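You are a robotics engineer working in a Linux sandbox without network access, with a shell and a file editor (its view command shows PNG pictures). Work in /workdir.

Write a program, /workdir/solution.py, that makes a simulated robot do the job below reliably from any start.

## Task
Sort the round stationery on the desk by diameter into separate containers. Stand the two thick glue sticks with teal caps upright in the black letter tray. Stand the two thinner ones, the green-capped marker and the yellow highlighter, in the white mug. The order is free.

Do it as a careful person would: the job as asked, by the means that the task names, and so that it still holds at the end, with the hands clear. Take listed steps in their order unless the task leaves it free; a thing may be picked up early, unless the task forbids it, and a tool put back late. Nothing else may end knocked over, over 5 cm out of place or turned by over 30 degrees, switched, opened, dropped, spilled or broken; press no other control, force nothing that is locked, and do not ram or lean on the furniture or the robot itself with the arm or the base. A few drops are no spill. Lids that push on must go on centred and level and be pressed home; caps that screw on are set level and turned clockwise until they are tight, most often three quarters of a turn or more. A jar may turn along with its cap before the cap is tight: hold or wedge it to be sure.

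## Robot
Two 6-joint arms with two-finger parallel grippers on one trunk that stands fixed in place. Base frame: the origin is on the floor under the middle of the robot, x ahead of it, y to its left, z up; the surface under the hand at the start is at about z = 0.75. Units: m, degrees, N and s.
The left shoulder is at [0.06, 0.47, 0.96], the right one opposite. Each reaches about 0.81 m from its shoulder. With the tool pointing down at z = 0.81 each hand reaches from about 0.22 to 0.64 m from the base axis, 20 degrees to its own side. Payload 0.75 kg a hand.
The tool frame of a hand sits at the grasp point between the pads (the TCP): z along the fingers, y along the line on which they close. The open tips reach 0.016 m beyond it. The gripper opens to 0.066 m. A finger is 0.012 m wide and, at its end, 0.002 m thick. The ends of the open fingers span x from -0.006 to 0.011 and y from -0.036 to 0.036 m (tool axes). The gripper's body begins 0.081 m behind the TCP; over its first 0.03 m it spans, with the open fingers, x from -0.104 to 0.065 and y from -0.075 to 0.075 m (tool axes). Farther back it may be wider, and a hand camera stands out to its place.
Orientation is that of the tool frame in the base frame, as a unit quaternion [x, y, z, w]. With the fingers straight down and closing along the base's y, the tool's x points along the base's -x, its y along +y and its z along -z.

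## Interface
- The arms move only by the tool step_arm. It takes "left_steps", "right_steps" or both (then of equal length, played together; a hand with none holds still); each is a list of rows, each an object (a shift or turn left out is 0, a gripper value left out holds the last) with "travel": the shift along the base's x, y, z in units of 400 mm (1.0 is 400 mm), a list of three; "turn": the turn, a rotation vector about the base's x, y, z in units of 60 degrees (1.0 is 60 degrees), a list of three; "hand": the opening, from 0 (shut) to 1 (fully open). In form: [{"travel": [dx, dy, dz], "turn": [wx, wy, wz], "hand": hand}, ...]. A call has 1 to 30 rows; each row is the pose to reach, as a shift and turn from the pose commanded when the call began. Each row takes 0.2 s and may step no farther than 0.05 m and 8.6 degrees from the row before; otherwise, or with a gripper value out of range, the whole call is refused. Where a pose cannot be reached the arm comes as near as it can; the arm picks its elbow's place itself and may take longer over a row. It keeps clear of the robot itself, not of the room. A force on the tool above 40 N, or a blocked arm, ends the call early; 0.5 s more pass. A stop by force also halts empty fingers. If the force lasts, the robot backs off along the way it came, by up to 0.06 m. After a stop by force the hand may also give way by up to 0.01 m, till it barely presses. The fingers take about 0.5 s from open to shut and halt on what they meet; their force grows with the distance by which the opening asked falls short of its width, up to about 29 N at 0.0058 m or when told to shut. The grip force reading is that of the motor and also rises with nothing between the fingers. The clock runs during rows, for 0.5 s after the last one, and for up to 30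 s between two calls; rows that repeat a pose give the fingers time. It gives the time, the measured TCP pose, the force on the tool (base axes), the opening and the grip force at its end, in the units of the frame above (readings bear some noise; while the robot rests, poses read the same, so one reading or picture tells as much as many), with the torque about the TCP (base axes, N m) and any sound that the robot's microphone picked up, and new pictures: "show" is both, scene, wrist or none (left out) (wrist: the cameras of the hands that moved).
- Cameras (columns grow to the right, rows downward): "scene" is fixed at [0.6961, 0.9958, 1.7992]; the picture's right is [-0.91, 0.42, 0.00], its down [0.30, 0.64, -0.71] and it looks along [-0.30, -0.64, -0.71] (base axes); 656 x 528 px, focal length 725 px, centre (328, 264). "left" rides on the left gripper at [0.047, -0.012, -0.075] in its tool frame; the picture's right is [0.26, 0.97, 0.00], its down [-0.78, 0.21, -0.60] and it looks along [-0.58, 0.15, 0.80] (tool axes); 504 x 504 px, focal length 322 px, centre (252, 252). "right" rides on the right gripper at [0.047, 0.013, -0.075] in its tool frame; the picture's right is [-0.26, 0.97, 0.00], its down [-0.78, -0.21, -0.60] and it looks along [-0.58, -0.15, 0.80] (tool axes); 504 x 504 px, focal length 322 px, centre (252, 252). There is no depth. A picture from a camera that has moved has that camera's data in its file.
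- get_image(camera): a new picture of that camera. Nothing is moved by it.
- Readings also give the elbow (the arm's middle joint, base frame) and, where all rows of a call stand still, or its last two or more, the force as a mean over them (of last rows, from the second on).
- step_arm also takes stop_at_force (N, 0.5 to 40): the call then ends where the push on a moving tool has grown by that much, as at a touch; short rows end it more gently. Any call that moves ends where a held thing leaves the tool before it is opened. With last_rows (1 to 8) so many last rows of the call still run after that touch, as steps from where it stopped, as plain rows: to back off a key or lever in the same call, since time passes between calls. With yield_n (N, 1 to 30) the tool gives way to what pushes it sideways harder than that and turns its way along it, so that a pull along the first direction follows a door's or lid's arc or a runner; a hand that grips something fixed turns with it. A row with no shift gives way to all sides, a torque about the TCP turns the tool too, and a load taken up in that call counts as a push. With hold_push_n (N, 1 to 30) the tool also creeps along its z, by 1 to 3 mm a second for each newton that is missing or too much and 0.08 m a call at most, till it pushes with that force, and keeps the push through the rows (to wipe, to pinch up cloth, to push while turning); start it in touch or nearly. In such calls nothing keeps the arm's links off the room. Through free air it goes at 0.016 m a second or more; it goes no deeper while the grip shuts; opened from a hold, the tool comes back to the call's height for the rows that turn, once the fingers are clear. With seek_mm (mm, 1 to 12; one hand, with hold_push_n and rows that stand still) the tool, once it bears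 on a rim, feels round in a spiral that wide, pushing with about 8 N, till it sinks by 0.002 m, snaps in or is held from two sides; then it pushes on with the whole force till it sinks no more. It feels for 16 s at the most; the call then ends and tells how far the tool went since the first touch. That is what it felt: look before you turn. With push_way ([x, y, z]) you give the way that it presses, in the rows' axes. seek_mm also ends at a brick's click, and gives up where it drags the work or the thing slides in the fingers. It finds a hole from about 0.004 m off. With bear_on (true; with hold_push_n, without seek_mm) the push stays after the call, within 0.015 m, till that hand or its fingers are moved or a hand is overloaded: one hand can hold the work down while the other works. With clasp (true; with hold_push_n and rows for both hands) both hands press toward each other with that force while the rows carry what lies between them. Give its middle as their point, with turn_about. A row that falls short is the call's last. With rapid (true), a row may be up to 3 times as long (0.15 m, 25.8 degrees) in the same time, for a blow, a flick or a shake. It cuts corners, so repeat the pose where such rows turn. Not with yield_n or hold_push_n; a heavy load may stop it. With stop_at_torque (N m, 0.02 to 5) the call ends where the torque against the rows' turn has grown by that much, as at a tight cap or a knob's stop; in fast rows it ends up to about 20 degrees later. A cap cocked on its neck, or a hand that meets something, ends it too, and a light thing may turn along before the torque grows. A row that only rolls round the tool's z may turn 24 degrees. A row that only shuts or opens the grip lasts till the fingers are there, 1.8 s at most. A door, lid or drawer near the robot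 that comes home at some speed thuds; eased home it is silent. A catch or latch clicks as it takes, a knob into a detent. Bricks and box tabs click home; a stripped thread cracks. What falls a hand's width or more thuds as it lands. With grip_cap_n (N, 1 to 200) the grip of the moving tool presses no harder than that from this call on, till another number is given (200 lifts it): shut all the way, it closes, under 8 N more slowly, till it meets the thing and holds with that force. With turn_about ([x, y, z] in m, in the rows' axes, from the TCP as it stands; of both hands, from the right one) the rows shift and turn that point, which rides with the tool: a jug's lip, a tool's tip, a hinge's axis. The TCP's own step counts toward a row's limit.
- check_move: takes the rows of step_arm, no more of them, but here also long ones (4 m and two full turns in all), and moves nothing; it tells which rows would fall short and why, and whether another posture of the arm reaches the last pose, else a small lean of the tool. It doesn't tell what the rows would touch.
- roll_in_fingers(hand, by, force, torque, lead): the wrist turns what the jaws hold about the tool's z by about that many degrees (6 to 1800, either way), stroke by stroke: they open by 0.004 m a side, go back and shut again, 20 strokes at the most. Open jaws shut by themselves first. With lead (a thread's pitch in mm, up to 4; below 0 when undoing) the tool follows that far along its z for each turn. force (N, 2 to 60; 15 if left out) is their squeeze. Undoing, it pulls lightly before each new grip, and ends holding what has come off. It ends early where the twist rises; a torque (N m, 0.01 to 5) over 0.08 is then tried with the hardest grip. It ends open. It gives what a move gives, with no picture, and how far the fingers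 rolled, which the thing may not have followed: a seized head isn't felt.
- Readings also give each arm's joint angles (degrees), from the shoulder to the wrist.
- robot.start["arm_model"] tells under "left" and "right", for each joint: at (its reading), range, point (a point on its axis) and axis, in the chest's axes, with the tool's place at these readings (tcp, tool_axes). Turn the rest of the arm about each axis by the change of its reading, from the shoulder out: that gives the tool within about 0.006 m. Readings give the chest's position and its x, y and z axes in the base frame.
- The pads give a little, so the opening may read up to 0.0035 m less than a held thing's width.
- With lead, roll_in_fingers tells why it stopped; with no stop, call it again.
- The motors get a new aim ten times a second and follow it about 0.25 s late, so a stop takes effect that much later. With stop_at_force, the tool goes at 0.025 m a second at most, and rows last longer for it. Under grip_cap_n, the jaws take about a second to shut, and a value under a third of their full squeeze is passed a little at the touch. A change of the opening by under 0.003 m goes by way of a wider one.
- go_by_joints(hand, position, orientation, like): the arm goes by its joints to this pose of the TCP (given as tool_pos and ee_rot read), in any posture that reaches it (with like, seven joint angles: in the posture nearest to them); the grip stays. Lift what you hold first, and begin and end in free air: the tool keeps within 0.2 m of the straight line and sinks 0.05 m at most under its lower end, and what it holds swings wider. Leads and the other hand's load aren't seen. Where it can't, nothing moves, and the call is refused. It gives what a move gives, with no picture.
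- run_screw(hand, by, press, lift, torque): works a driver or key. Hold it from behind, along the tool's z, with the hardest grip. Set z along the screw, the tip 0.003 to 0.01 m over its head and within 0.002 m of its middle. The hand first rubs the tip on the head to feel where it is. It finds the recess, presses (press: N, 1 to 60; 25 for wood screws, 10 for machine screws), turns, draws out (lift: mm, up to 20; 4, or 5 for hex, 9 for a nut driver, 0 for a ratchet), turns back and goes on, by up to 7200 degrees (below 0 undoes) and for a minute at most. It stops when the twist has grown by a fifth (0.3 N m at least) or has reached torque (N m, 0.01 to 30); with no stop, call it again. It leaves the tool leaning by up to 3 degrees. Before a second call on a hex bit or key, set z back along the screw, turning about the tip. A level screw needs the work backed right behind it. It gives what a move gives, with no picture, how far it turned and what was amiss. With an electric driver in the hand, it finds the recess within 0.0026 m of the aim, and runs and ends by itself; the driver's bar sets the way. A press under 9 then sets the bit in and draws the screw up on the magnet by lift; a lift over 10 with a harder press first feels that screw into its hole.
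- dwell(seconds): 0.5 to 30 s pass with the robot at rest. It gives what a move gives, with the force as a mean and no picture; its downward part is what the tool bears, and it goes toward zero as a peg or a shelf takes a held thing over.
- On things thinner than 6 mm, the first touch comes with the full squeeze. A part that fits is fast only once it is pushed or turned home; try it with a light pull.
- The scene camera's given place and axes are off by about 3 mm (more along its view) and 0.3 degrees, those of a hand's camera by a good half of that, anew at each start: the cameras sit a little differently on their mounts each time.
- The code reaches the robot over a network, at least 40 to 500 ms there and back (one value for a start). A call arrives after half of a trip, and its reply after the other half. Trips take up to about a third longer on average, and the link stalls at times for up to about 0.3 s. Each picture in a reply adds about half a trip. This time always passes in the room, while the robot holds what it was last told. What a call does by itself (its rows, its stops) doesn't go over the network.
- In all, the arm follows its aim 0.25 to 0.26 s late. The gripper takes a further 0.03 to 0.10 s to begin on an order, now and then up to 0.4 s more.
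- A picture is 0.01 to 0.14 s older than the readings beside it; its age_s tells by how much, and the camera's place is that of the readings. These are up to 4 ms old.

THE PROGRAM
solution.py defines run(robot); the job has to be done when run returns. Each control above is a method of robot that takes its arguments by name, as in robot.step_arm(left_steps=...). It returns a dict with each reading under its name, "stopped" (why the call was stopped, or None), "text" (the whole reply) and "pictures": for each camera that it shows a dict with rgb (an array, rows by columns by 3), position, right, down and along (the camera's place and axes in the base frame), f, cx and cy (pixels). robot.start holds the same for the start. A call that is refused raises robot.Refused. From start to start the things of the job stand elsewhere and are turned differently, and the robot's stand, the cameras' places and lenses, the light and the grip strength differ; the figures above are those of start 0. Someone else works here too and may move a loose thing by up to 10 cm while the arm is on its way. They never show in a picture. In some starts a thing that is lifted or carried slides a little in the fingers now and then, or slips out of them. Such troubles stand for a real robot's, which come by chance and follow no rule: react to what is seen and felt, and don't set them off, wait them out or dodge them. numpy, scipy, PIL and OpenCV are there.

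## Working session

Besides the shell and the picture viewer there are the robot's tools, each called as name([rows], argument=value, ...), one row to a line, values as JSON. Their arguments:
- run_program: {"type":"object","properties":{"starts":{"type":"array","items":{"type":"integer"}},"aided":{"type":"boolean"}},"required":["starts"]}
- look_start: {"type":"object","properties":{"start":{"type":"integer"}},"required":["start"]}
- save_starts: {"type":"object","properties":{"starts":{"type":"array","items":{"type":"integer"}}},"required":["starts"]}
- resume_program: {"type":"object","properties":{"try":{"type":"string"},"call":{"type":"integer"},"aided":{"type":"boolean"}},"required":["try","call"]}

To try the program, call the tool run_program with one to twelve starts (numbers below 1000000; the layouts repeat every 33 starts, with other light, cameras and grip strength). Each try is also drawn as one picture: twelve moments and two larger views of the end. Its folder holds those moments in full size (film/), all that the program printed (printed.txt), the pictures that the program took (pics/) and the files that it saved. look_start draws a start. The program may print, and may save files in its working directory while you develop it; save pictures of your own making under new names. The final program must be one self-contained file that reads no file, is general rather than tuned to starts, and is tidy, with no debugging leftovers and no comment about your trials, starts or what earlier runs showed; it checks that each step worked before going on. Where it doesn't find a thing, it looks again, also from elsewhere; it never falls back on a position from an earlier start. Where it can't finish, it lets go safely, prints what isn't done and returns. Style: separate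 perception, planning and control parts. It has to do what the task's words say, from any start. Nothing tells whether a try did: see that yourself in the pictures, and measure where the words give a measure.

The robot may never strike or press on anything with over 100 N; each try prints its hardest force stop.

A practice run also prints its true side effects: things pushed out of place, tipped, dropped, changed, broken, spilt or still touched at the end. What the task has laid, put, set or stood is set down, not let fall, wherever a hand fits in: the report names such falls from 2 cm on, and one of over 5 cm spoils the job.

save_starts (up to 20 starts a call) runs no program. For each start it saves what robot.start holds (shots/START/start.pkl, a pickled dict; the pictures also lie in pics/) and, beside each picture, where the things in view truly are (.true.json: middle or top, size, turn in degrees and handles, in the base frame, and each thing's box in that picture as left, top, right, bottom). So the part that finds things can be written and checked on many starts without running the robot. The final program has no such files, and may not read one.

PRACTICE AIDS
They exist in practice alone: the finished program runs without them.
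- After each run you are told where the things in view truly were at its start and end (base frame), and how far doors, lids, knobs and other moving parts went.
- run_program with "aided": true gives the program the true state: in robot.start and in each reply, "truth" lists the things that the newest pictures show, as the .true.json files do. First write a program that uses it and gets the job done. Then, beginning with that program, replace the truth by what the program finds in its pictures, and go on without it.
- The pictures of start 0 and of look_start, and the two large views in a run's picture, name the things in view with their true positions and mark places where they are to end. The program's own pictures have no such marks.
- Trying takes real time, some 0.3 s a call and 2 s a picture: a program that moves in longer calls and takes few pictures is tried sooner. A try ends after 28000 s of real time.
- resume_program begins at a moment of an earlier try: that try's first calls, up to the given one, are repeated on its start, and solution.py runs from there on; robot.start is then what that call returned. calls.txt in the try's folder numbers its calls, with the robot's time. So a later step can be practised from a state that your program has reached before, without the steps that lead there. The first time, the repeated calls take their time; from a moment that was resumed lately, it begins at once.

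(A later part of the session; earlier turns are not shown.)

```bash
cd /workdir; sed -n 900,1400p solution.py
```

```text
    def lose(self, thing):
        if thing.T is not None:
            thing.last_seen = None if thing.hand else thing.T
        thing.T, thing.hand, thing.witnesses = None, None, ()

    def obstacles(self):
        """The poses of the things that no hand holds. One that is lost may yet be where it last stood."""
        places = {thing: thing.last_seen if thing.T is None else thing.T for thing in self.things if not thing.hand}
        return {thing: T for thing, T in places.items() if T is not None}

    def home(self, rod):
        return self.tray if rod in self.sticks else self.mug

    def is_home(self, rod):
        """Whether the rod stands in its container."""
        home = self.home(rod)
        if rod.T is None or home.T is None or rod.hand:
            return False
        T = inv(home.T) @ rod.T
        foot = T[:3, 3] - np.sign(T[2, 2]) * T[:3, 2] * rod.shape.length / 2
        if home is self.tray:
            return T[2, 2] > np.cos(8 * DEG) and foot[2] < 0.012 and np.all(abs(foot[:2]) < home.shape.half - 0.01)
        return abs(T[2, 2]) > np.cos(45 * DEG) and foot[2] < 0.04 and norm(foot[:2]) < home.shape.radius

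    def observe(self, reply):
        """Takes in a reply's readings and pictures."""
        self.read(reply)
        shown = reply["pictures"]
        pictures = [Picture(camera, shown[camera]) for camera in ("scene", *SIDES) if camera in shown]
        for picture in pictures:
            self.aim(picture)
            side = picture.camera
            picture.blank_robot([self.arm_balls(arm) for arm in SIDES if arm != side],
                                (self.told[side], self.openings[side]) if side in SIDES else None)
            if side in SIDES:
                self.align(picture)
        for thing in sorted(self.things, key=lambda thing: not thing.hand):
            (self.track if thing.hand else self.revise)(thing, pictures)
        self.weigh_handle(pictures)

    def align(self, picture):
        """Corrects what is known of an arm by fitting all known things at once to its hand's picture.

        If they do not show where they should, it tries again as if nothing were known of that arm."""
        things = [thing for thing in self.things if thing.T is not None and thing.shape.is_round and not thing.hand]
        outlines = [Outline(picture, thing.shape, thing.T, self.hiding(thing)) for thing in things]
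        in_view = [(thing, outline) for thing, outline in zip(things, outlines) if outline.measure(1)[2].sum() >= 20]
        before, pivot = self.save(), picture.T[:3, 3]
        J = self.slopes(self.cameras[picture.camera], pivot)
        for is_retry in (False, True) if len(in_view) > 1 else ():
            if is_retry:
                self.distrust(picture.camera)
            twist = best_twist([outline for _, outline in in_view], pivot, 1.5 * J @ self.P @ J.T, self.rng)
            matches = [(thing, Match(picture, thing.shape, twisted(thing.T, about(pivot, thing.T[:3, 3]) @ twist),
                                     np.diag(np.repeat([DEG, 3 * MM], 3) ** 2), self.hiding(thing), self.rng))
                       for thing, _ in in_view]
            good = [(thing, match) for thing, match in matches if match.shown >= 18 and match.quality >= 0.8]
            if len(good) > 1:
                for thing, match in good:
                    if self.surprise(picture, thing, match) < 40:
                        self.take_in(picture, thing, match)
                return
        self.restore(before)

    def take_in(self, picture, thing, match):
        """Fuses a match, unless that camera has shown the thing from the same place before."""
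        eye = inv(self.where(thing)) @ picture.T[:, 3]
        if norm(eye - thing.eyes.get(picture.camera, 0)) > 0.02:
            self.fuse(picture, thing, match)
            thing.eyes = {**thing.eyes, picture.camera: inv(self.where(thing)) @ picture.T[:, 3]}

    def hiding(self, thing):
        """A test of which points the other things hide from an eye."""
        others = [(one.shape, inv(self.where(one))) for one in self.things if one is not thing and one.T is not None]
        return occlusion(lambda points: np.min(
            [np.ones(len(points))] + [shape.distance(carry(T, points)) for shape, T in others], 0))

    def follow(self, thing, pictures):
        """Fits the thing to each picture where it is believed to be, and takes in the good fits."""
        matches, hidden = [], self.hiding(thing)
        thing.witnesses = ()
        for picture in pictures:
            self.aim(picture)
            T, J = self.where(thing), self.seen_by(picture.camera, thing)
            floor = np.repeat([0.1 * DEG, 0.6 * thing.shape.slack + 0.3 * MM], 3)
            match = Match(picture, thing.shape, T, J @ self.P @ J.T + np.diag(floor ** 2), hidden, self.rng)
            matches.append(match)
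            if match.shown >= 15 and match.quality >= 0.8 * thing.shape.clean:
                thing.witnesses += (picture.camera,)
                self.take_in(picture, thing, match)
        return matches

    def track(self, rod, pictures):
        """Follows a held rod, which may have slid in the fingers."""
        picture = next(picture for picture in pictures if picture.camera == rod.hand)
        self.aim(picture)
        slide = rod.imprint and rod.imprint.slide(picture, self.hiding(rod), self.rng)
        if slide:
            motion, covariance = slide
            self.place(rod, motion @ rod.T, self.GRIPPED, rod.hand)
            slopes = about(Imprint.PADS, rod.T[:3, 3])[:, [1, 3, 5]]
            self.P[rod.slot, rod.slot] += slopes @ covariance @ slopes.T
        self.follow(rod, pictures)
        rod.imprint = rod.imprint or Imprint(picture, rod.shape, rod.T, self.cameras[rod.hand].T)

    def revise(self, thing, pictures):
        """Follows the thing; where the pictures are in doubt about it, weighs other places against this one.

        A well-founded place gives way only to one that two cameras confirm, or to the find of one that denies it."""
        clean = thing.shape.clean

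        def merit(matches):
            return sum(m.shown - 2.5 * clean * m.missed for m in matches)

        def is_clean(matches):
            return thing.witnesses and sum((1 - clean) * m.shown - clean * m.missed for m in matches) >= 0

        before, is_settled = self.save(), thing.is_settled
        best, to_beat, trusted_alone = before, 0, pictures
        if thing.T is not None:
            matches = self.follow(thing, pictures)
            deniers = [m.picture for m in matches if m.missed >= 10 and m.quality < 0.6 * clean]
            if is_clean(matches) and thing.is_settled or thing is self.monitor or is_settled and not deniers:
                return
            if is_clean(matches) or is_settled and thing.witnesses:
                trusted_alone = deniers
            if not thing.witnesses and any(m.missed >= 10 and m.quality < 0.45 * clean for m in matches):
                self.lose(thing)
            best, to_beat = self.save(), max(merit(matches), 0) + (20 if is_settled and thing.witnesses else 5)
        for picture in pictures:
            self.restore(before)
            self.aim(picture)
            for T, spread, oddness in self.guesses(thing, picture):
                self.restore(before)
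                self.place(thing, T, spread)
                matches = self.follow(thing, [picture])
                if not thing.witnesses or matches[0].share < 0.15 or self.is_twin(thing, picture):
                    continue
                matches += self.follow(thing, [one for one in pictures if one is not picture])
                thing.witnesses += (picture.camera,)
                share = sum(m.share for m in matches if m.picture.camera in thing.witnesses)
                is_backed = share >= 0.3 and (len(thing.witnesses) > 1 or picture in trusted_alone)
                if is_backed and merit(matches) - oddness > to_beat:
                    best, to_beat = self.save(), merit(matches) - oddness + 2
                    if is_clean(matches) and len(thing.witnesses) > 1 and thing.shape.is_round and not oddness:
                        return
        self.restore(best)

    def is_twin(self, thing, picture):
        """Whether the picture has the thing's cap where that of another of its kind is known to be."""
        def to_cap(one):
            return (self.where(one) @ (0, 0, 0.03, 1) - picture.T[:, 3])[:3]
        return any(norm(np.cross(to_cap(twin), unit(to_cap(thing)))) < 0.018 for twin in self.things
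                   if twin is not thing and twin.shape is thing.shape and twin.T is not None)

    def level(self, point):
        """Height of the surface under a point."""
        inside = self.tray.T is not None and np.all(abs(inv(self.tray.T) @ np.r_[point, 1])[:2] < self.tray.shape.half)
        return DESK + inside * self.tray.shape.floor

    def guesses(self, thing, picture):
        """Poses at which the picture may show the thing, each with its spread and how odd it would be."""
        shape = thing.shape
        if isinstance(shape, Rod):
            return self.rod_guesses(shape, picture)
        tiles = np.mgrid[0.3:0.7:0.15, -0.45:0.65:0.15, DESK:1:1].reshape(3, -1).T
        anchors = [shifted(rest, tile) for tile in tiles for rest in shape.rests()]
        anchors = sweep(picture, shape, anchors, 0.075, 0.005 if shape.is_round else 0.0125, 5)
        if not shape.is_round:
            yaws = pose(turn(2, np.linspace(-3, 3, 5) * DEG))
            anchors = [fine for T in anchors for fine in sweep(picture, shape, T @ yaws, 0.04, 0.004, 2)]
        return [(T, self.RESTING, 0) for T in anchors]

    def rod_guesses(self, shape, picture):
        """Guesses that put a rod's coloured part on a patch of that colour, or the rod into the mug."""
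        anchors, eye = [], picture.T[:3, 3]
        parts = [(start + end - shape.length) / 2 for start, end, _ in shape.bands if end - start > 0.02]
        for pixel, area in colour_spots(picture, shape):
            ray = picture.rays(pixel)
            depth = (DESK + 0.04 - eye[2]) / min(ray[2], -1e-6)
            spot, size = eye + depth * ray, area * (depth / picture.f) ** 2
            if np.all((spot[:2] > self.AREA[0]) & (spot[:2] < self.AREA[1])) and 1e-4 < size < 0.01:
                for rest in shifted(np.array(shape.rests()), self.level(spot) * UP):
                    for part in carry(rest, np.outer(parts, UP)):
                        anchors.append(shifted(rest, eye + ray * (part[2] - eye[2]) / ray[2] - part))
        standing = sweep(picture, shape, [T for T in anchors if T[2, 2] > 0.5], 0.018, 0.003, 3)
        flat = sweep(picture, shape, [T for T in anchors if T[2, 2] < 0.5], 0.018, 0.003, 4)
        leaning = [] if self.mug.T is None or not anchors else sweep(
            picture, shape, [self.mug.T @ T for T in self.mug.shape.leans(shape)], 0.003, 0.003, 3)
        return ([(T, self.RESTING, 0) for T in standing] + [(T, self.RESTING, 14 * shape.can_stand) for T in flat]
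                + [(T, self.LOOSE, 8) for T in leaning] + [(T, self.LOOSE, 28) for T in flat[:2]])

    def weigh_handle(self, pictures):
        """Gathers what the pictures tell of the way that the mug's handle points."""
        if self.mug.T is None:
            return
        mug, foot = self.mug.shape, self.mug.T[:3, 3]
        evidence = mug.evidence * (norm(foot - self.handle_weighed_at) < 0.012)
        hidden = occlusion(lambda points: np.minimum(self.distance(points, [self.mug]),
                                                     tube_distance(points - foot, -1, mug.radius, 0, mug.height)))
        for picture in pictures:
            if picture.camera in self.mug.witnesses:
                self.aim(picture)
                evidence = evidence + handle_evidence(picture, mug, self.mug.T, hidden)
        mug.weigh_handle(evidence)
        self.handle_weighed_at = foot


# ---------------------------------------------------------------- planning

class Setback(Exception):
    """A step did not work out and has to be planned again."""


@dataclass
class Move:
    """A straight way in to a pose at which a rod is grasped or set down."""
    side: str
    rod: Thing
    anchor: Thing           # the thing to which the goal is fixed
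    goal: np.ndarray        # in the anchor's frame: the tool's pose for a grasp, else the rod's
    posture: np.ndarray
    opening: float
    cost: float
    leeway: float           # by how much it may cut into the margins round other things
    way_out: np.ndarray = None      # from the goal to the hover pose
    route: list = None              # postures that lead to the hover pose


class Space:
    """The room that one arm has, given all that is known."""

    MARGINS = {Rod: 0.003, Mug: 0.003, Tray: 0.005, Monitor: 0.009}
    PLATFORM = (-0.4, -0.63, 0), (0.175, 0.63, 0.833)
    POLE = (-0.4, -0.08, 0), (-0.1, 0.08, 2)
    HAND_HULL = np.array([(-0.015, 0, -0.105), (0, 0, -0.03), (0, 0, -0.18)]), np.array([0.11, 0.06, 0.06])

    def __init__(self, world, side, leeway=0.0, other_posture=None):
        self.world, self.side, self.leeway, self.chain = world, side, leeway, world.chains[side]
        chain, q = world.chains[other(side)], world.posture(other(side)) if other_posture is None else other_posture
        links = chain.link_balls(q)
        self.other_arm = (np.vstack([carry(chain.tool(q), self.HAND_HULL[0]), links[0]]),
                          np.r_[self.HAND_HULL[1], links[1]])
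        self.obstacles = world.obstacles()
        tops = [T[2, 3] + abs(T[2, 2]) * thing.shape.length / 2 for thing, T in self.obstacles.items()
                if isinstance(thing.shape, Rod)]
        self.ceiling = max(tops + [DESK + 0.1]) + 0.02

    def postures(self, T):
        return self.chain.postures(shifted(T, -self.world.shift(self.side)))

    def tool(self, q):
        return shifted(self.chain.tool(q), self.world.shift(self.side))

    def line(self, posture, A, B, count=None):
        """Postures that take the tool straight from A to B, starting near posture; None if there are none."""
        twist = twist_between(A, B)
        count = count or int(max(norm(twist[3:]) / 0.012, norm(twist[:3]) / (4 * DEG))) + 1
        options, possible = self.chain.postures(np.array([
            shifted(twisted(A, twist * k / count), -self.world.shift(self.side)) for k in range(count + 1)]), 0.01)
        wrist = abs(options[0] - posture).sum(1).argmin()
        smooth = abs(np.diff(options[:, wrist], axis=0)).max() < 14 * DEG
        return options[:, wrist] if smooth and possible[1:, wrist].all() else None

    def room(self, points, radii, without=None):
        """How far balls stay from all things, beyond the margins."""
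        gaps = [thing.shape.distance(carry(inv(T), points)) - self.MARGINS[type(thing.shape)]
                for thing, T in self.obstacles.items() if thing is not without]
        return np.min(gaps + [np.ones(points.shape[:-1])], 0) - radii + self.leeway

    def gap(self, q, opening, load=None, without=None, aloft=False):
        """For each posture: the least room that the arm, and its load (rod, pose in the hand), have."""
        middles, radii = self.chain.balls(q, opening)
        middles, is_tip = middles + self.world.shift(self.side), radii < 0.0135
        is_tip[2 * sum(len(xs) for xs, *_ in Chain.FINGER):] = False
        radii = radii + np.where(is_tip, 0, 0.003)
        radii[-10:] += 0.006
        height = middles[..., 2] - radii - (self.ceiling - 0.01 if aloft else DESK)
        robot = [box_distance(middles, *box) for box in (self.PLATFORM, self.POLE)]
        robot += [tube_distance(middles - chain.shoulder, -1, 0.1, -0.2, 0.04) for chain in self.world.chains.values()]
        robot.append((norm(middles[..., None, :] - self.other_arm[0], axis=-1) - self.other_arm[1]).min(-1) - 0.03)
        gaps = [self.room(middles, radii, without), (np.min(robot, 0) - radii - 0.004)[..., :-4],
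                np.where(is_tip & (height > -0.002) & (not aloft), 1, height)]
        if load is not None:
            middles, radii = load[0].shape.balls()
            middles = carry(self.tool(q) @ load[1], middles)
            gaps.append(self.room(middles, radii, load[0]) + (0 if aloft else 0.003))
            gaps += [middles[..., 2] - radii - self.ceiling + 0.01] if aloft else []
        return np.min([gap.min(-1) for gap in gaps], 0)

    def load(self):
        rod = self.world.held(self.side)
        return rod and (rod, rod.T)

    def ways_out(self, T, opening, load, slanted=False):
        """Straight shifts that bring the hand, and its load, from T to above all loose things."""
        middles, radii = self.chain.hand_balls(opening)
        if load is not None:
            rod_middles, rod_radii = load[0].shape.balls()
            middles, radii = np.vstack([middles, carry(load[1], rod_middles)]), np.r_[radii, rod_radii]
        rise = max(self.ceiling + 0.012 - np.min(carry(T, middles)[:, 2] - radii), 0)
        ways = [-T[:3, 2], unit(UP - T[:3, 2]), UP] if load is None else [UP, unit(UP - T[:3, 2])]
        ways += [unit(UP + 0.8 * aside) for aside in heading(np.arange(0, 360, 45) * DEG)] if slanted else []
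        return [way * rise / way[2] for way in ways if way[2] > 0.55]

    def way_out(self, posture, T, ways, *burden):
        """The first of the ways that has about as much room as any: its shift, its postures and its room."""
        lines = [(way, self.line(posture, T, shifted(T, way))) for way in ways]
        found = [(way, line, self.gap(line[1:], *burden).min()) for way, line in lines if line is not None]
        enough = min(max([gap for *_, gap in found], default=0) - MM, 0.008)
        return next((entry for entry in found if entry[2] >= enough), (None, None, -1))

    def lowered(self, posture):
        """The lowest pose straight under the tool's at which neither the hand nor its load runs into anything."""
        (rod, H), T = self.load(), self.tool(posture)
        middles, radii = rod.shape.balls()
        while True:
            lower = shifted(T, -0.003 * UP)
            line, places = self.line(posture, T, lower), carry(lower @ H, middles)
            if (line is None or self.gap(line[1:], 2 * rod.shape.radius, (rod, H)).min() < -0.003
                    or np.min(places[:, 2] - radii) < self.world.level(places[0])):
                return T
            posture, T = line[-1], lower

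    def route(self, start, goal, opening, load, rng):
        """Postures that lead from start to goal above all loose things; None if there are none.

        With a load, the wrist stays bent to the same side."""
        ends = np.array([start, goal])
        end_gaps = np.minimum(self.gap(ends, opening, load, aloft=True) - 2 * MM, 0.008)
        front = min(self.tool(ends)[:, 0, 3].min(), 0.35) - (0.04 if load else 0.15)

        def is_free(q):
            nearness = np.maximum(1 - abs(q[:, None] - ends).max(-1) / (25 * DEG), 0)
            needed = (0.008 + nearness * (end_gaps - 0.008)).min(1)
            is_bent = (load is None) | (q[:, 4] * np.sign(start[4]) > min(abs(start[4]) - DEG, 10 * DEG))
            return (self.gap(q, opening, load, aloft=True) > needed) & (self.tool(q)[:, 0, 3] > front) & is_bent

        def is_open(a, b):
            return is_free(np.linspace(a, b, int(abs(b - a).max() / (2.5 * DEG)) + 3)[1:-1]).all()

        if is_open(start, goal):
            return [goal]
        noise = rng.normal(size=(900, 6)) * rng.uniform(0.2, 1.5, (900, 1)) * np.radians([15, 15, 18, 25, 25, 25])
        nodes = start + rng.uniform(-0.1, 1.1, (900, 1)).clip(0, 1) * (goal - start) + noise
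        nodes = nodes[np.all((nodes > Chain.LIMITS[:, 0] + 0.1) & (nodes < Chain.LIMITS[:, 1] - 0.1), 1)]
        nodes = np.vstack([ends, nodes[is_free(nodes) & (abs(nodes[:, 4]) > 0.15)][:200]])
        lengths = norm((nodes[:, None] - nodes) * (2, 2, 2, 1, 1, 0.7), axis=-1) ** 1.2 + 0.4
        proven = set()
        for _ in range(250):
            before, chain = dijkstra(lengths, indices=0, return_predecessors=True)[1], [1]
            while before[chain[0]] >= 0:
                chain.insert(0, before[chain[0]])
            if chain[0] != 0:
                return None
            for edge in zip(chain, chain[1:]):
                if edge not in proven and not is_open(*nodes[list(edge)]):
                    lengths[edge] = lengths[edge[::-1]] = np.inf
                    break
                proven.add(edge)
            else:
                return list(nodes[chain[1:]])
        return None


def awkwardness(q):
    """Cost of postures with a straight wrist, a stretched elbow or a joint near its end."""
    to_end = np.minimum(q - Chain.LIMITS[:, 0], Chain.LIMITS[:, 1] - q)
    return (np.maximum(1 - abs(q[..., 4]) / (40 * DEG), 0) ** 2 * 4 + np.maximum(1 - q[..., 2] / (70 * DEG), 0) * 2
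            + np.sum(np.maximum(1 - to_end / (20 * DEG), 0) ** 2, -1))


def tightness(gap):
    """Cost of having little room."""
    return np.where(gap > 0, 0.012 / (np.maximum(gap, 0) + 0.004), np.inf)


class Planner:
    """Chooses grasps, places and views."""

    # Postures close to the robot: one out of the other arm's way, and two that look across the desk.
    LOOKOUT = np.radians([35, -25, 95, 0, 82, 0])
    GLANCES = np.radians([[55, -25, 95, 0, 82, 0], [45, -25, 95, 20, 82, 0]])
    YAWS = np.arange(0, 360, 15) * DEG

    def __init__(self, world):
        self.world, self.rng = world, np.random.default_rng(1)
        self.shunned = []       # moves that did not work out

    def grips(self, rod, into):
        """Poses of the rod in the hand, each with its cost: held near an end, the rest pointing away from the hand."""
        shape, found = rod.shape, []
        for angle in np.arange(-90, 91, 7.5) * DEG:
            reach = (shape.radius - 0.0032 - 0.0025 * np.cos(angle)) / max(abs(np.sin(angle)), 0.01)
            between_pads = np.array([0.0025, 0, max(0.0135 - reach, 0.003)])
            for way in (1,) if into is self.world.tray else (1, -1):
                R = turn(1, np.pi * (way > 0) - angle)
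                for from_end, dislike in ((0.006 + 0.13 * shape.length, 0), (0.012, 0.8), (0.4 * shape.length, 1.0)):
                    H = pose(R, between_pads - way * (shape.length / 2 - from_end) * R[:, 2])
                    found.append((H, dislike + 2.0 * (way < 0)))
        return found

    def spots_in_mug(self, shape):
        """Poses with the foot on the mug's floor; those that lean toward the rim already have least far to tip."""
        mug = self.world.mug
        feet = np.vstack([np.zeros(3), 0.007 * heading(self.YAWS[::4]), 0.014 * heading(self.YAWS[::2]),
                          0.02 * heading(self.YAWS[1::2])])
        leans = np.radians([-16, -10, -5, 0, 5, 10, 16])
        yaw, lean, foot = (a.ravel() for a in np.meshgrid(self.YAWS, leans, range(len(feet))))
        R, feet = turn(2, yaw) @ turn(1, lean), feet[foot]
        floor = mug.shape.floor + 0.6 * shape.radius * abs(np.sin(lean)) - 0.5 * MM
        foot_off, top_off = norm(feet, axis=1), norm((feet + 0.07 * R[..., 2])[:, :2], axis=1)
        costs = np.interp(foot_off, (0, 0.014, 0.02), (0.8, 0, 0.6)) + 100 * np.maximum(0.018 - top_off, 0)
        return (mug.T @ pose(R, feet + floor[:, None] * UP + R[..., 2] * shape.length / 2),
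                costs + 0.7 * (abs(lean) < 9 * DEG))

    def spots_on_level(self, shape, tray):
        """Poses upright near the middle of the tray or, without one, anyhow on the desk between the arms."""
        rests = [pose(turn(2, yaw), shape.length / 2 * UP) for yaw in self.YAWS] if shape.can_stand else []
        if tray:
            grid = np.mgrid[-0.06:0.061:0.03, -0.105:0.106:0.035, 0:1].reshape(3, -1).T
            places, costs = carry(tray.T, grid + (tray.shape.floor - MM) * UP), 8 * norm(grid, axis=1)
        else:
            places = np.mgrid[0.36:0.53:0.04, -0.2:0.21:0.04, DESK:1:1].reshape(3, -1).T
            places = places[[self.world.level(place) == DESK for place in places]]
            costs = 5 * norm(places[:, :2] - (0.42, 0), axis=1)
            rests += [pose(lying(yaw) @ turn(2, roll), shape.radius * UP)
                      for yaw in self.YAWS[::2] for roll in (0, np.pi)]
        poses = np.array([shifted(rest, place) for place in places for rest in rests])
        return poses, np.repeat(costs, len(rests)) + 3 * (poses[:, 2, 2] < 0.5) * shape.can_stand

    def spots(self, rod, into, leeway):
        """Free poses in which the rod may be set down in a container or on the desk (None), with their costs."""
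        is_mug = into is self.world.mug
        poses, costs = self.spots_in_mug(rod.shape) if is_mug else self.spots_on_level(rod.shape, into)
        middles, radii = rod.shape.balls()
        room = Space(self.world, "left", leeway).room(carry(poses, middles[1:]), radii[1:], rod).min(1)
        costs = costs + (0.6 * tightness(room) if is_mug else tightness(room) + 3 * np.maximum(1 - room / 0.06, 0))
        best = np.argsort(costs)[:min(np.isfinite(costs).sum(), 900)]
        return poses[best], costs[best]

    def ranked(self, space, tools, costs, start, *burden, keep_wrist=False):
        """The tool poses that the arm can take, the best first: (cost, index, posture)."""
        options, possible = space.postures(tools)
        bend = options[..., 4] * np.sign(start[4]) if keep_wrist else abs(options[..., 4])
        index, wrist = np.nonzero(possible & (bend > 12 * DEG) & np.isfinite(costs)[:, None])
        q = options[index, wrist]
        if not len(q):
            return []
        costs = costs[index] + awkwardness(q) + tightness(space.gap(q, *burden))
        costs += 0.12 * norm(q - start, axis=1) + self.rng.uniform(0, 0.05, len(q))
        for move in self.shunned:
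            likeness = np.sum(tools[index, :3, :3] * space.tool(move.posture)[:3, :3], (1, 2))
            costs += (move.side == space.side) * (likeness > 2.85)
        return [(costs[k], index[k], q[k]) for k in np.argsort(costs) if np.isfinite(costs[k])]

    def settings(self, space, rod, H, into, spots, start):
        """Ways to set down a rod that is held as H, the best first."""
        poses, costs = spots
        if into is self.world.mug and H[:3, 2] @ H[:3, 3] > 0:
            poses = poses @ pose(turn(1, np.pi))
        tools, shut = poses @ inv(H), 2 * rod.shape.radius
        opening = shut + (0.01 if into is self.world.mug else 0.02)
        for cost, k, q in self.ranked(space, tools, costs, start, opening, None, rod, keep_wrist=True)[:25]:
            up = space.ways_out(tools[k], shut, (rod, H))[0]
            ways = [up] + [poses[k][:3, 2] * up[2] / poses[k][2, 2]] * (into is self.world.mug)
            way, line, gap = space.way_out(q, tools[k], ways, shut, (rod, H), rod)
            if gap > 0 and space.gap(line[-1:], shut, (rod, H), rod, True)[0] > 0 and space.way_out(
                    q, tools[k], space.ways_out(tools[k], opening, None), opening, None, rod)[2] > 0:
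                anchor = into or self.world.monitor
                goal = inv(anchor.T) @ poses[k]
                yield Move(space.side, rod, anchor, goal, line[-1], opening, cost, space.leeway, way)

    def plan_setting(self, side, into, leeway):
        """The best move that sets what a hand holds down there; None if there is none."""
        rod, space, start = self.world.held(side), Space(self.world, side, leeway), self.world.posture(side)
        for move in self.settings(space, rod, rod.T, into, self.spots(rod, into, leeway), start):
            move.route = space.route(start, move.posture, 2 * rod.shape.radius, space.load(), self.rng)
            if move.route:
                return move
        return None

    def graspings(self, space, rod, grips):
        """Grasps that an arm can take, the best first: (cost, posture, tool pose, opening, grip number)."""
        axis = rod.T[:3, 2]
        is_flat = abs(axis[2]) < 0.7
        level = unit(np.cross(UP, axis)) if is_flat else unit(np.cross(axis, (1, 0, 0)))
        T = pose(np.array([np.cross(level, axis), level, axis]).T, rod.T[:3, 3])
        rolls = np.radians([0, 12, -12, 22, -22, 180, 192, 168, 202, 158] if is_flat else np.arange(0, 360, 15))
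        tools = (T @ pose(turn(2, rolls)) @ inv(np.array([H for H, _ in grips]))[:, None]).reshape(-1, 4, 4)
        tilts = np.arccos(np.clip(-tools[:, 2, 2], -1, 1)) * -np.sign(tools[:, 2, 0])
        costs = np.repeat([cost for _, cost in grips], len(rolls)) + 0.8 * (tilts - 20 * DEG) ** 2
        found = []
        for spare, dislike in ((0.022, 0), (0.011, 1.2), (0.006, 2.4))[:2 + (space.leeway > 0)]:
            opening = 2 * rod.shape.radius + spare
            middles, radii = space.chain.hand_balls(opening)
            sunk = self.world.level(T[:3, 3]) + 0.6 * MM - np.min(carry(tools, middles[:4])[..., 2] - radii[:4], 1)
            back = np.maximum(sunk, 0) / np.maximum(-tools[:, 2, 2], 0.1)
            raised = shifted(tools, -back[:, None] * tools[:, :3, 2])
            ranked = self.ranked(space, raised, np.where(back < 0.004, costs + 600 * back + dislike, np.inf),
                                 self.world.posture(space.side), opening, None, rod)
```

```bash
cd /workdir; sed -n 1400,1864p solution.py
```

```text
                                 self.world.posture(space.side), opening, None, rod)
            found += [(cost, q, raised[k], opening, k // len(rolls)) for cost, k, q in ranked]
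        return sorted(found, key=lambda entry: entry[0])

    def plan_grasp(self, rod, into, leeway):
        """The best grasp from which the rod can be set down there; the other arm is taken to be at its lookout."""
        grips, spots, moves, onward = self.grips(rod, into), self.spots(rod, into, leeway), [], {}
        for side in SIDES:
            space = Space(self.world, side, leeway, self.LOOKOUT)
            for cost, q, tool, opening, grip in self.graspings(space, rod, grips)[:400]:
                if len(moves) > 3 and cost + min(onward.values()) > sorted(m.cost for m in moves)[3]:
                    break
                load = rod, grips[grip][0]
                key = side, grip, q[4] > 0
                if key not in onward:
                    setting = next(self.settings(space, *load, into, spots, q), None)
                    onward[key] = setting.cost if setting else np.inf
                if onward[key] == np.inf:
                    continue
                way, line, gap = space.way_out(q, tool, space.ways_out(tool, opening, None), opening, None, rod)
                shut = 2 * rod.shape.radius
                if gap > 0 and space.gap(line[-1:], opening, None, rod, True)[0] > 0 and space.way_out(
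                        q, tool, space.ways_out(tool, shut, load, True), shut, load, rod)[2] > -2 * MM:
                    total = cost + onward[key] + 0.5 * tightness(gap) + awkwardness(line).max()
                    moves.append(Move(side, rod, rod, inv(rod.T) @ tool, line[-1], opening, total, leeway, way))
        for move in sorted(moves, key=lambda move: move.cost)[:12]:
            space = Space(self.world, move.side, leeway, self.LOOKOUT)
            move.route = space.route(self.world.posture(move.side), move.posture, FULL_OPENING, None, self.rng)
            if move.route:
                return move
        return None

    def plan_view(self, side, point, tried):
        """A route to a posture from which the hand's camera has a clear view of a point, unlike the eyes tried."""
        world, space = self.world, Space(self.world, side)
        yaw, tilt, roll, away = (a.ravel() for a in np.meshgrid(
            np.arange(0, 360, 20) * DEG, np.radians([0, 20, 40]), (0, np.pi), (0.26, 0.36)))
        R = turn(2, yaw) @ turn(1, np.pi - tilt) @ turn(2, roll)
        eyes = point - away[:, None] * (R @ unit(np.array([-0.2, 0, 1])))
        tools = pose(R, eyes - R @ world.cameras[side].T[:3, 3])
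        sights = point + np.linspace(0.25, 1, 25)[:, None] * (eyes - point)[:, None]
        blocked = np.minimum(world.distance(sights), (norm(sights[..., None, :] - space.other_arm[0], axis=-1)
                                                      - space.other_arm[1]).min(-1) + 0.04).min(1) < 0.005
        costs = 4.0 * blocked + sum(3 * np.exp(-norm(eyes - eye, axis=1) / 0.1) for eye in tried)
        for _, k, q in self.ranked(space, tools, costs, world.posture(side), FULL_OPENING, None, None, True)[:5]:
            route = space.route(world.posture(side), q, FULL_OPENING, None, self.rng)
            if route:
                return route, eyes[k]
        return None, None


# ---------------------------------------------------------------- control

class Body:
    """Passes calls on to the robot, and its readings to the world."""

    def __init__(self, robot, world):
        self.robot, self.world = robot, world
        self.arms = {side: Arm(self, side) for side in SIDES}

    def call(self, control, **arguments):
        try:
            reply = getattr(self.robot, control)(**arguments)
        except self.robot.Refused as refusal:
            raise Setback(f"a move was refused: {refusal}") from None
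        self.world.read(reply)
        if reply["stopped"]:    # a stop leaves both arms aiming at where they are
            for side, arm in self.arms.items():
                arm.resume(self.world.joints[side])
        return reply

    def take_pictures(self):
        return self.call("step_arm", left_steps=[{}], right_steps=[{}], show="both")


class Arm:
    """Moves one arm to true poses, making up for its joints' offsets, sag and friction."""

    FRICTION = np.radians([0.2, 1.05, 0.48, 0.22, 0.28, 0.25])
    SAG = np.radians([0, 0.2, 0.11, 0.7, 0.47, 0])
    BEARING = 10.0      # an upward force (N) that is more than the joints' friction

    def __init__(self, body, side):
        self.body, self.world, self.side, self.chain = body, body.world, side, body.world.chains[side]
        self.resume(self.world.joints[side] + self.sag(self.world.joints[side]))

    def sag(self, joints):
        return self.SAG * self.chain.gravity(joints)

    def resume(self, aim):
        """Starts from this aim, and forgets how far the joints trail it."""
        self.aim, self.ways = aim, np.zeros(6)
        self.middle = self.middle_in_air = np.zeros(6)

    def aims(self, postures):
        """The joint aims that take the arm through these true postures."""
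        at, aims = self.world.joints[self.side], []
        for joints in np.asarray(postures) - self.world.offsets(self.side):
            moves = abs(joints - at) > 0.08 * DEG
            self.ways, at = np.where(moves, np.sign(joints - at), self.ways), np.where(moves, joints, at)
            aims.append(at + self.sag(at) + self.middle + self.ways * self.FRICTION)
        return aims

    def step(self, rows):
        return self.body.call("step_arm", **{self.side + "_steps": rows})

    def arrive(self, reply, aim):
        """Learns from where the joints came to rest."""
        if reply["stopped"]:
            raise Setback(f"the {self.side} arm was {reply['stopped']}")
        joints = self.world.joints[self.side]
        self.aim, self.middle = aim, aim - joints - self.sag(joints) - self.ways * self.FRICTION

    def travel(self, route):
        """Goes through the postures of a route: in short rows with a load, else by the joints."""
        for goal in route:
            start = self.world.posture(self.side)
            if self.world.held(self.side):
                self.follow(np.linspace(start, goal, self.rows(start, goal) + 1)[1:])
            else:
                for posture in np.linspace(start, goal, self.legs(start, goal) + 1)[1:]:
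                    self.swing(posture)
        self.middle_in_air = self.middle

    def swing(self, posture):
        self.middle = np.zeros(6)
        aim = self.aims([posture])[0]
        T = self.chain.tool(aim)
        self.arrive(self.body.call(
            "go_by_joints", hand=self.side, position=T[:3, 3].tolist(),
            orientation=Rotation.from_matrix(T[:3, :3]).as_quat().tolist(),
            like=np.insert(np.degrees(aim), 2, 0).tolist()), aim)

    def rows(self, start, goal):
        """How many rows a gentle swing takes."""
        tools = self.chain.tool(np.linspace(start, goal, 11))
        twists = np.array([twist_between(A, B) for A, B in zip(tools, tools[1:])])
        return 1 + int(max(10 * norm(twists[:, 3:], axis=1).max() / 0.02,
                           10 * norm(twists[:, :3], axis=1).max() / (4 * DEG), abs(goal - start).max() / (5 * DEG)))

    def legs(self, start, goal):
        """Into how many legs a swing has to be cut so that none strays far from a straight line."""
        for count in range(1, 6):
            tips = self.chain.tool(np.linspace(start, goal, 8 * count + 1))[:, :3, 3]
            legs = [tips[8 * k:8 * k + 9] for k in range(count)]
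            if all(leg[:, 2].min() > min(leg[0, 2], leg[-1, 2]) - 0.03
                   and norm(leg - np.linspace(leg[0], leg[-1], 9), axis=1).max() < 0.14 for leg in legs):
                break
        return count

    def follow(self, postures):
        for first in range(0, len(postures), 30):
            aims, rows = self.aims(postures[first:first + 30]), []
            for aim in aims:
                twist = twist_between(self.chain.tool(self.aim), self.chain.tool(aim))
                rows.append({"travel": (twist[3:] / 0.4).tolist(), "turn": (twist[:3] / (60 * DEG)).tolist()})
            self.arrive(self.step(rows), aims[-1])

    def glide(self, goal, pace, passes, may_touch=False):
        """Takes the tool straight to goal, by pace in each row; further passes correct what it misses by."""
        space = Space(self.world, self.side)
        if not may_touch:
            self.middle = self.middle_in_air
        for _ in range(passes):
            posture = self.world.posture(self.side)
            twist = twist_between(space.tool(posture), goal)
            count = int(max(norm(twist[3:]) / pace, norm(twist[:3]) / (3 * DEG))) + 1
            line = space.line(posture, space.tool(posture), goal, count)
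            if line is None:
                raise Setback(f"the {self.side} arm cannot go straight there")
            self.follow(line[1:])
            if not may_touch:
                self.middle_in_air = self.middle
            elif self.world.forces[self.side][2] > self.BEARING:
                self.ease_off()
                return
            if self.is_at(goal):
                return

    def ease_off(self):
        """Stops pressing on what the hand has come down on."""
        self.ways, self.middle = np.zeros(6), self.middle_in_air
        self.follow([self.world.posture(self.side)])

    def is_at(self, goal, tolerance=0.002):
        miss = twist_between(self.world.tool(self.side), goal)
        return max(norm(miss[3:]), 0.08 * norm(miss[:3])) < tolerance

    def set_opening(self, *openings):
        """Takes the fingers through these openings; if a stop halts them, they are told the last one again."""
        rows = [{"hand": float(np.clip(opening / FULL_OPENING, 0, 1))} for opening in openings + openings[-1:]]
        for _ in range(3):
            if not self.step(rows)["stopped"]:
                return
            rows = rows[-1:] * 4
        raise Setback(f"the {self.side} fingers are stopped again and again")


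# ---------------------------------------------------------------- the job

class Job:
    """Takes the rods to their containers one by one: the standing ones first, as they are in the way."""

    ROUNDS = 40
    LEEWAY = 4 * MM     # by how much a move may cut into the margins where there is no other
    SEARCH_POINTS = [(0.42, -0.05), (0.40, -0.35), (0.42, 0.30), (0.60, 0.05), (0.30, 0.10), (0.55, -0.30)]

    def __init__(self, robot):
        self.start, self.world = robot.start, World(robot.start)
        self.planner, self.body = Planner(self.world), Body(robot, self.world)
        self.arms = self.body.arms
        self.rods = [*self.world.sticks, self.world.highlighter, self.world.marker]
        self.attempts = {rod: 0 for rod in self.rods}
        self.vain_searches = {thing: 0 for thing in self.world.things}
        self.is_surveyed = False

    # Looking

    def look(self):
        self.world.observe(self.body.take_pictures())

    def look_from_elsewhere(self, thing, hands, is_enough, views=3):
        """Takes a free hand's camera to other views of a thing, or over the desk, till is_enough() holds."""
        tried, points = [], [np.array([x, y, DESK + 0.04]) for x, y in self.SEARCH_POINTS]
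        if thing.last_seen is not None:
            points.insert(0, thing.last_seen[:3, 3] + thing.shape.focus * UP)
        while not is_enough() and (points if thing.T is None else views):
            if thing.T is None:
                point = points.pop(0)
            else:
                point, views = self.world.where(thing)[:3, 3] + thing.shape.focus * UP, views - 1
            for side in sorted(hands, key=lambda side: norm(self.world.chains[side].shoulder - point)):
                route, eye = self.planner.plan_view(side, point, tried)
                if route:
                    tried.append(eye)
                    self.arms[side].set_opening(FULL_OPENING)
                    self.arms[side].travel(route)
                    self.look()
                    break

    def make_sure_of(self, thing):
        """Sees to it that two cameras have placed the thing and that it is in sight now."""
        self.look_from_elsewhere(thing, SIDES, lambda: thing.is_settled and thing.witnesses)
        if thing.T is None:
            self.vain_searches[thing] += 1
            raise Setback(f"the {thing.name} is not to be seen")

    def survey(self):
        """Looks over the desk from close to the robot, till the monitor that stands in the arms' way is placed."""
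        for step, posture in enumerate((Planner.LOOKOUT, *Planner.GLANCES)):
            for side in SIDES:
                self.park(side, posture)
            self.world.lose(self.world.monitor)
            self.look()
            if step and self.world.monitor.T is not None:
                self.is_surveyed = True
                return
        raise Setback("the monitor is not to be seen")

    # Moving

    def check_load(self, side):
        """Raises a setback if the fingers no longer squeeze the rod that they should hold."""
        rod = self.world.held(side)
        if rod and not self.world.is_gripping(rod, side):
            self.world.lose(rod)
            raise Setback(f"the {rod.name} slipped out of the hand")

    def withdraw(self, side, without=None):
        """Brings a hand, and what it holds, straight up above all loose things."""
        space, posture, opening = Space(self.world, side), self.world.posture(side), self.world.openings[side]
        tool = space.tool(posture)
        ways = space.ways_out(tool, opening, space.load(), True)
        rod = self.world.held(side)
        if rod and self.world.mug.T is not None and norm((self.world.where(rod) - self.world.mug.T)[:2, 3]) < 0.035:
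            axis = self.world.where(rod)[:3, 2]
            if abs(axis[2]) > 0.8:
                ways.insert(0, axis * ways[0][2] / axis[2])
        if ways[0][2] > 0.008:
            way = space.way_out(posture, tool, ways, opening, space.load(), without)[0]
            if way is None:
                raise Setback(f"the {side} hand has no way up")
            self.arms[side].glide(shifted(tool, way), 0.01, 1)

    def park(self, side, posture=Planner.LOOKOUT):
        """Takes an empty hand out of the way. Returns whether it had to move."""
        world = self.world
        if world.held(side) or abs(world.posture(side) - posture).max() < 6 * DEG:
            return False
        route = Space(world, side).route(world.posture(side), posture, FULL_OPENING, None, self.planner.rng)
        if not route:
            raise Setback(f"the {side} arm has no way back")
        self.arms[side].travel(route)
        self.arms[side].set_opening(FULL_OPENING)
        return True

    def approach(self, move):
        """Takes the hand in to the goal in stages, and checks before each that all is still as planned."""
        world, arm, rod, anchor = self.world, self.arms[move.side], move.rod, move.anchor
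        planned, is_setting = anchor.T, bool(rod.hand)

        def has_moved():
            if anchor.T is None:
                return True
            change = twist_between(planned, anchor.T)
            return norm(change[3:]) > 0.012 + 5 * anchor.shape.slack or norm(change[:3]) > 12 * DEG

        self.planner.shunned.append(move)
        arm.travel(move.route)
        near = unit(move.way_out) * min(0.025 if is_setting else 0.045, norm(move.way_out))
        for stage, short in enumerate((near, 0 * near, 0 * near)):
            self.look()
            self.check_load(move.side)
            if stage == 0 and anchor is not world.monitor:
                self.look_from_elsewhere(anchor, [other(move.side)], lambda: anchor.witnesses or has_moved(), 2)
            if has_moved():
                self.planner.shunned.pop()
                raise Setback(f"the {anchor.name} is not where it was")
            goal = anchor.T @ move.goal @ (inv(rod.T) if is_setting else np.eye(4))
            if stage == 2 and arm.is_at(goal, 0.003):
                break
            space, posture = Space(world, move.side, move.leeway), world.posture(move.side)
            for start, end in ((shifted(goal, short), goal), (space.tool(posture), shifted(goal, short))):
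                line = space.line(posture, start, end)
                if line is None or space.gap(line[1:], world.openings[move.side], space.load(), rod).min() < -0.003:
                    raise Setback(f"the way in with the {rod.name} is not free")
            if stage == 0:
                arm.glide(shifted(goal, short), 0.012, 3)
            else:
                arm.glide(goal, 0.005, 3 - stage, may_touch=True)

    def pick_up(self, move):
        """Grasps a rod and lifts it; the fingers have to squeeze it at an opening that matches its width."""
        world, arm, rod = self.world, self.arms[move.side], move.rod
        self.park(other(move.side))
        arm.set_opening(move.opening)
        self.approach(move)
        width = 2 * rod.shape.radius
        try:
            arm.set_opening(width + 0.006, width, 0, 0)
            if not world.is_gripping(rod, move.side) or abs(world.openings[move.side] - width + 0.002) > 0.004:
                raise Setback(f"the fingers did not close on the {rod.name}")
        except Setback:
            arm.set_opening(move.opening)
            raise
        self.planner.shunned.clear()
        world.grasp(rod, move.side)
        self.look()
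        self.withdraw(move.side)
        self.look()
        self.check_load(move.side)

    def set_down(self, side):
        """Sets what a hand holds into its container or, where that cannot be reached, on the desk."""
        world, rod = self.world, self.world.held(side)
        home = world.home(rod)
        self.look_from_elsewhere(home, [other(side)], lambda: home.is_settled, 2)
        self.park(other(side))
        plans = (self.planner.plan_setting(side, into, leeway)
                 for into in [home] * (home.T is not None) + [None] for leeway in (0, self.LEEWAY))
        move = next(filter(None, plans), None)
        if not move:
            raise Setback(f"there is no way to set the {rod.name} down")
        self.approach(move)
        self.planner.shunned.clear()
        self.let_go(side, move.opening)
        self.look()

    def let_go(self, side, opening):
        """Opens the fingers gently and takes the hand up."""
        rod = self.world.held(side)
        self.world.release(rod)
        self.arms[side].set_opening(2 * rod.shape.radius, rod.shape.radius + opening / 2, opening)
        self.withdraw(side, rod)

    def recover(self):
        """After a setback: brings the hands clear and looks afresh."""
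        for step in (self.check_load, self.withdraw):
            for side in SIDES:
                try:
                    step(side)
                except Setback as setback:
                    print(setback)
        self.look()

    def give_up(self):
        """Lowers whatever is still held onto what lies under it, lets go and takes the hands away."""
        for side in SIDES:
            try:
                if self.world.held(side):
                    space = Space(self.world, side)
                    self.arms[side].glide(space.lowered(self.world.posture(side)), 0.008, 1, may_touch=True)
                    self.let_go(side, self.world.openings[side] + 0.015)
                self.park(side)
            except Setback as setback:
                print(setback)

    # Deciding

    def waiting(self):
        return [rod for rod in self.rods if not self.world.is_home(rod)]

    def fetch(self, rod):
        """Picks a rod up so that it can go into its container or, failing that, to a better place on the desk."""
        home = self.world.home(rod)
        self.attempts[rod] += 1
        self.make_sure_of(home)
        self.make_sure_of(rod)
        if home.T is None or self.world.is_home(rod):
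            return
        choices = [(into, leeway) for leeway in (0, self.LEEWAY) for into in (home, None)]
        if self.attempts[rod] > 2:
            choices.sort(key=lambda choice: choice[0] is None)
        move = next(filter(None, (self.planner.plan_grasp(rod, *choice) for choice in choices)), None)
        if not move:
            raise Setback(f"there is no way to grasp the {rod.name}")
        self.pick_up(move)

    def next_step(self):
        """Does the next thing that needs doing. Returns whether all is seen to be done, with the hands clear."""
        world = self.world
        if not self.is_surveyed:
            self.survey()
        for side in SIDES:
            if world.held(side):
                self.set_down(side)
                return False
        if not self.waiting() or any(thing.T is None for thing in world.things):
            if sum(self.park(side) for side in SIDES):
                self.look()
        for thing in world.things:
            if thing.T is None and self.vain_searches[thing] < 2:
                self.make_sure_of(thing)
        if self.waiting():
            self.fetch(min(self.waiting(), key=lambda rod: self.attempts[rod] // 3))
            return False
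        for rod in self.rods:
            self.make_sure_of(rod)
        for side in SIDES:
            self.park(side)
        return not self.waiting()

    def sort(self):
        self.world.observe({**self.start, "pictures": {"scene": self.start["pictures"]["scene"]}})
        self.world.lose(self.world.tray)    # one camera alone cannot tell its ends apart
        trouble = None
        for _ in range(self.ROUNDS):
            try:
                if trouble:
                    self.recover()
                if self.next_step():
                    print("Done: the glue sticks stand in the letter tray and the pens in the mug.")
                    return
                trouble = None
            except Setback as setback:
                if str(setback) != trouble:
                    print(setback)
                trouble = str(setback)
        self.give_up()
        undone = [f"standing the {rod.name} in the {self.world.home(rod).name}" for rod in self.waiting()]
        print("Not done:", ", ".join(undone) or "the last check of the result")


def run(robot):
    Job(robot).sort()
```

```bash
cd /workdir; for i in $(seq 1 56); do pgrep -f "doubt.py" >/dev/null || break; sleep 10; done; wc -l /tmp/doubt_v8.txt
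```

```text
31 /tmp/doubt_v8.txt
```

```bash
cd /workdir; for i in $(seq 1 50); do pgrep -f "python.* doubt.py" >/dev/null || break; sleep 10; done; wc -l /tmp/doubt_v8.txt; md5sum solution.py old/solution_final_036.py; ls runs | tail -15; diff <(sort /tmp/doubt_v8.txt | sed 's/ [0-9]*s / /') <(sort /tmp/doubt_after.txt | sed 's/ [0-9]*s / /')
```

```text
38 /tmp/doubt_v8.txt
2c04f9143f75f2c3eb7ce662a7af1aec  solution.py
2c04f9143f75f2c3eb7ce662a7af1aec  old/solution_final_036.py
033_start152
033_start153
034_start153
035_start160
035_start161
035_start162
035_start163
035_start164
035_start165
035_start166
035_start167
035_start168
035_start185
035_start186
035_start190
11c11
< 013_start8 home [36] lost marker
---
> 013_start8 home [36] lost marker; [105] jump marker 30 s
16c16
< 014_start19 home [66] jump highlighter 51 rs; [113] jump marker 97 s; [116] jump marker 93 sr
---
> 014_start19 home [66] jump highlighter 50 rs
20c20
< 014_start23 home [5] jump second glue stick 99 lrs
---
> 014_start23 home [5] jump second glue stick 98 lrs
25,31c25,31
< 015_start27 home [26] lost marker; [26] jump first glue stick 191 s; [30] jump first glue stick 66 sr; [73] lost first glue stick; [87] jump highlighter 87 srl; [131] jump marker 155 rs; [153] lost highlighter
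< 015_start28 home [20] lost second glue stick; [28] jump first glue stick 173 s; [76] jump second glue stick 176 s; [109] lost highlighter
< 015_start29 home [46] jump second glue stick 129 slr; [85] jump highlighter 130 lrs; [130] doubt left 0.2->1.1
< 015_start30 home [29] jump first glue stick 192 sl; [122] jump marker 150 slr
< 015_start31 home [55] jump second glue stick 184 sr; [100] jump highlighter 136 rs; [106] jump highlighter 69 rs
< 015_start32 home [5] jump first glue stick 81 srl; [5] jump second glue stick 129 s; [26] jump first glue stick 174 s; [109] jump marker 73 lrs; [125] jump marker 153 lrs
< 018_start101 home [5] jump first glue stick 87 s; [10] jump first glue stick 88 lrs
---
> 015_start27 home [26] lost marker; [26] jump first glue stick 192 s; [30] jump first glue stick 66 sr; [73] lost first glue stick; [87] jump highlighter 87 srl; [131] jump marker 156 rs; [155] lost highlighter
> 015_start28 home [20] lost second glue stick; [28] jump first glue stick 173 s; [76] jump second glue stick 175 s; [109] lost highlighter
> 015_start29 home [46] jump second glue stick 129 slr; [85] jump highlighter 130 lrs
> 015_start30 home [29] jump first glue stick 192 ls; [122] jump marker 150 lrs
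> 015_start31 home [55] jump second glue stick 184 sr; [100] jump highlighter 136 rs; [106] jump highlighter 68 rs
> 015_start32 home [5] jump first glue stick 81 srl; [5] jump second glue stick 128 s; [26] jump first glue stick 174 s; [109] jump marker 73 lrs; [125] jump marker 153 lrs
> 018_start101 home 
34,35c34,35
< 025_start106 home [125] doubt left 0.6->1.3
< 025_start23 home [5] jump second glue stick 99 lrs; [87] lost marker; [90] jump highlighter 83 sl
---
> 025_start106 home 
> 025_start23 home [5] jump second glue stick 98 lrs; [87] lost marker; [90] jump highlighter 82 sl
```

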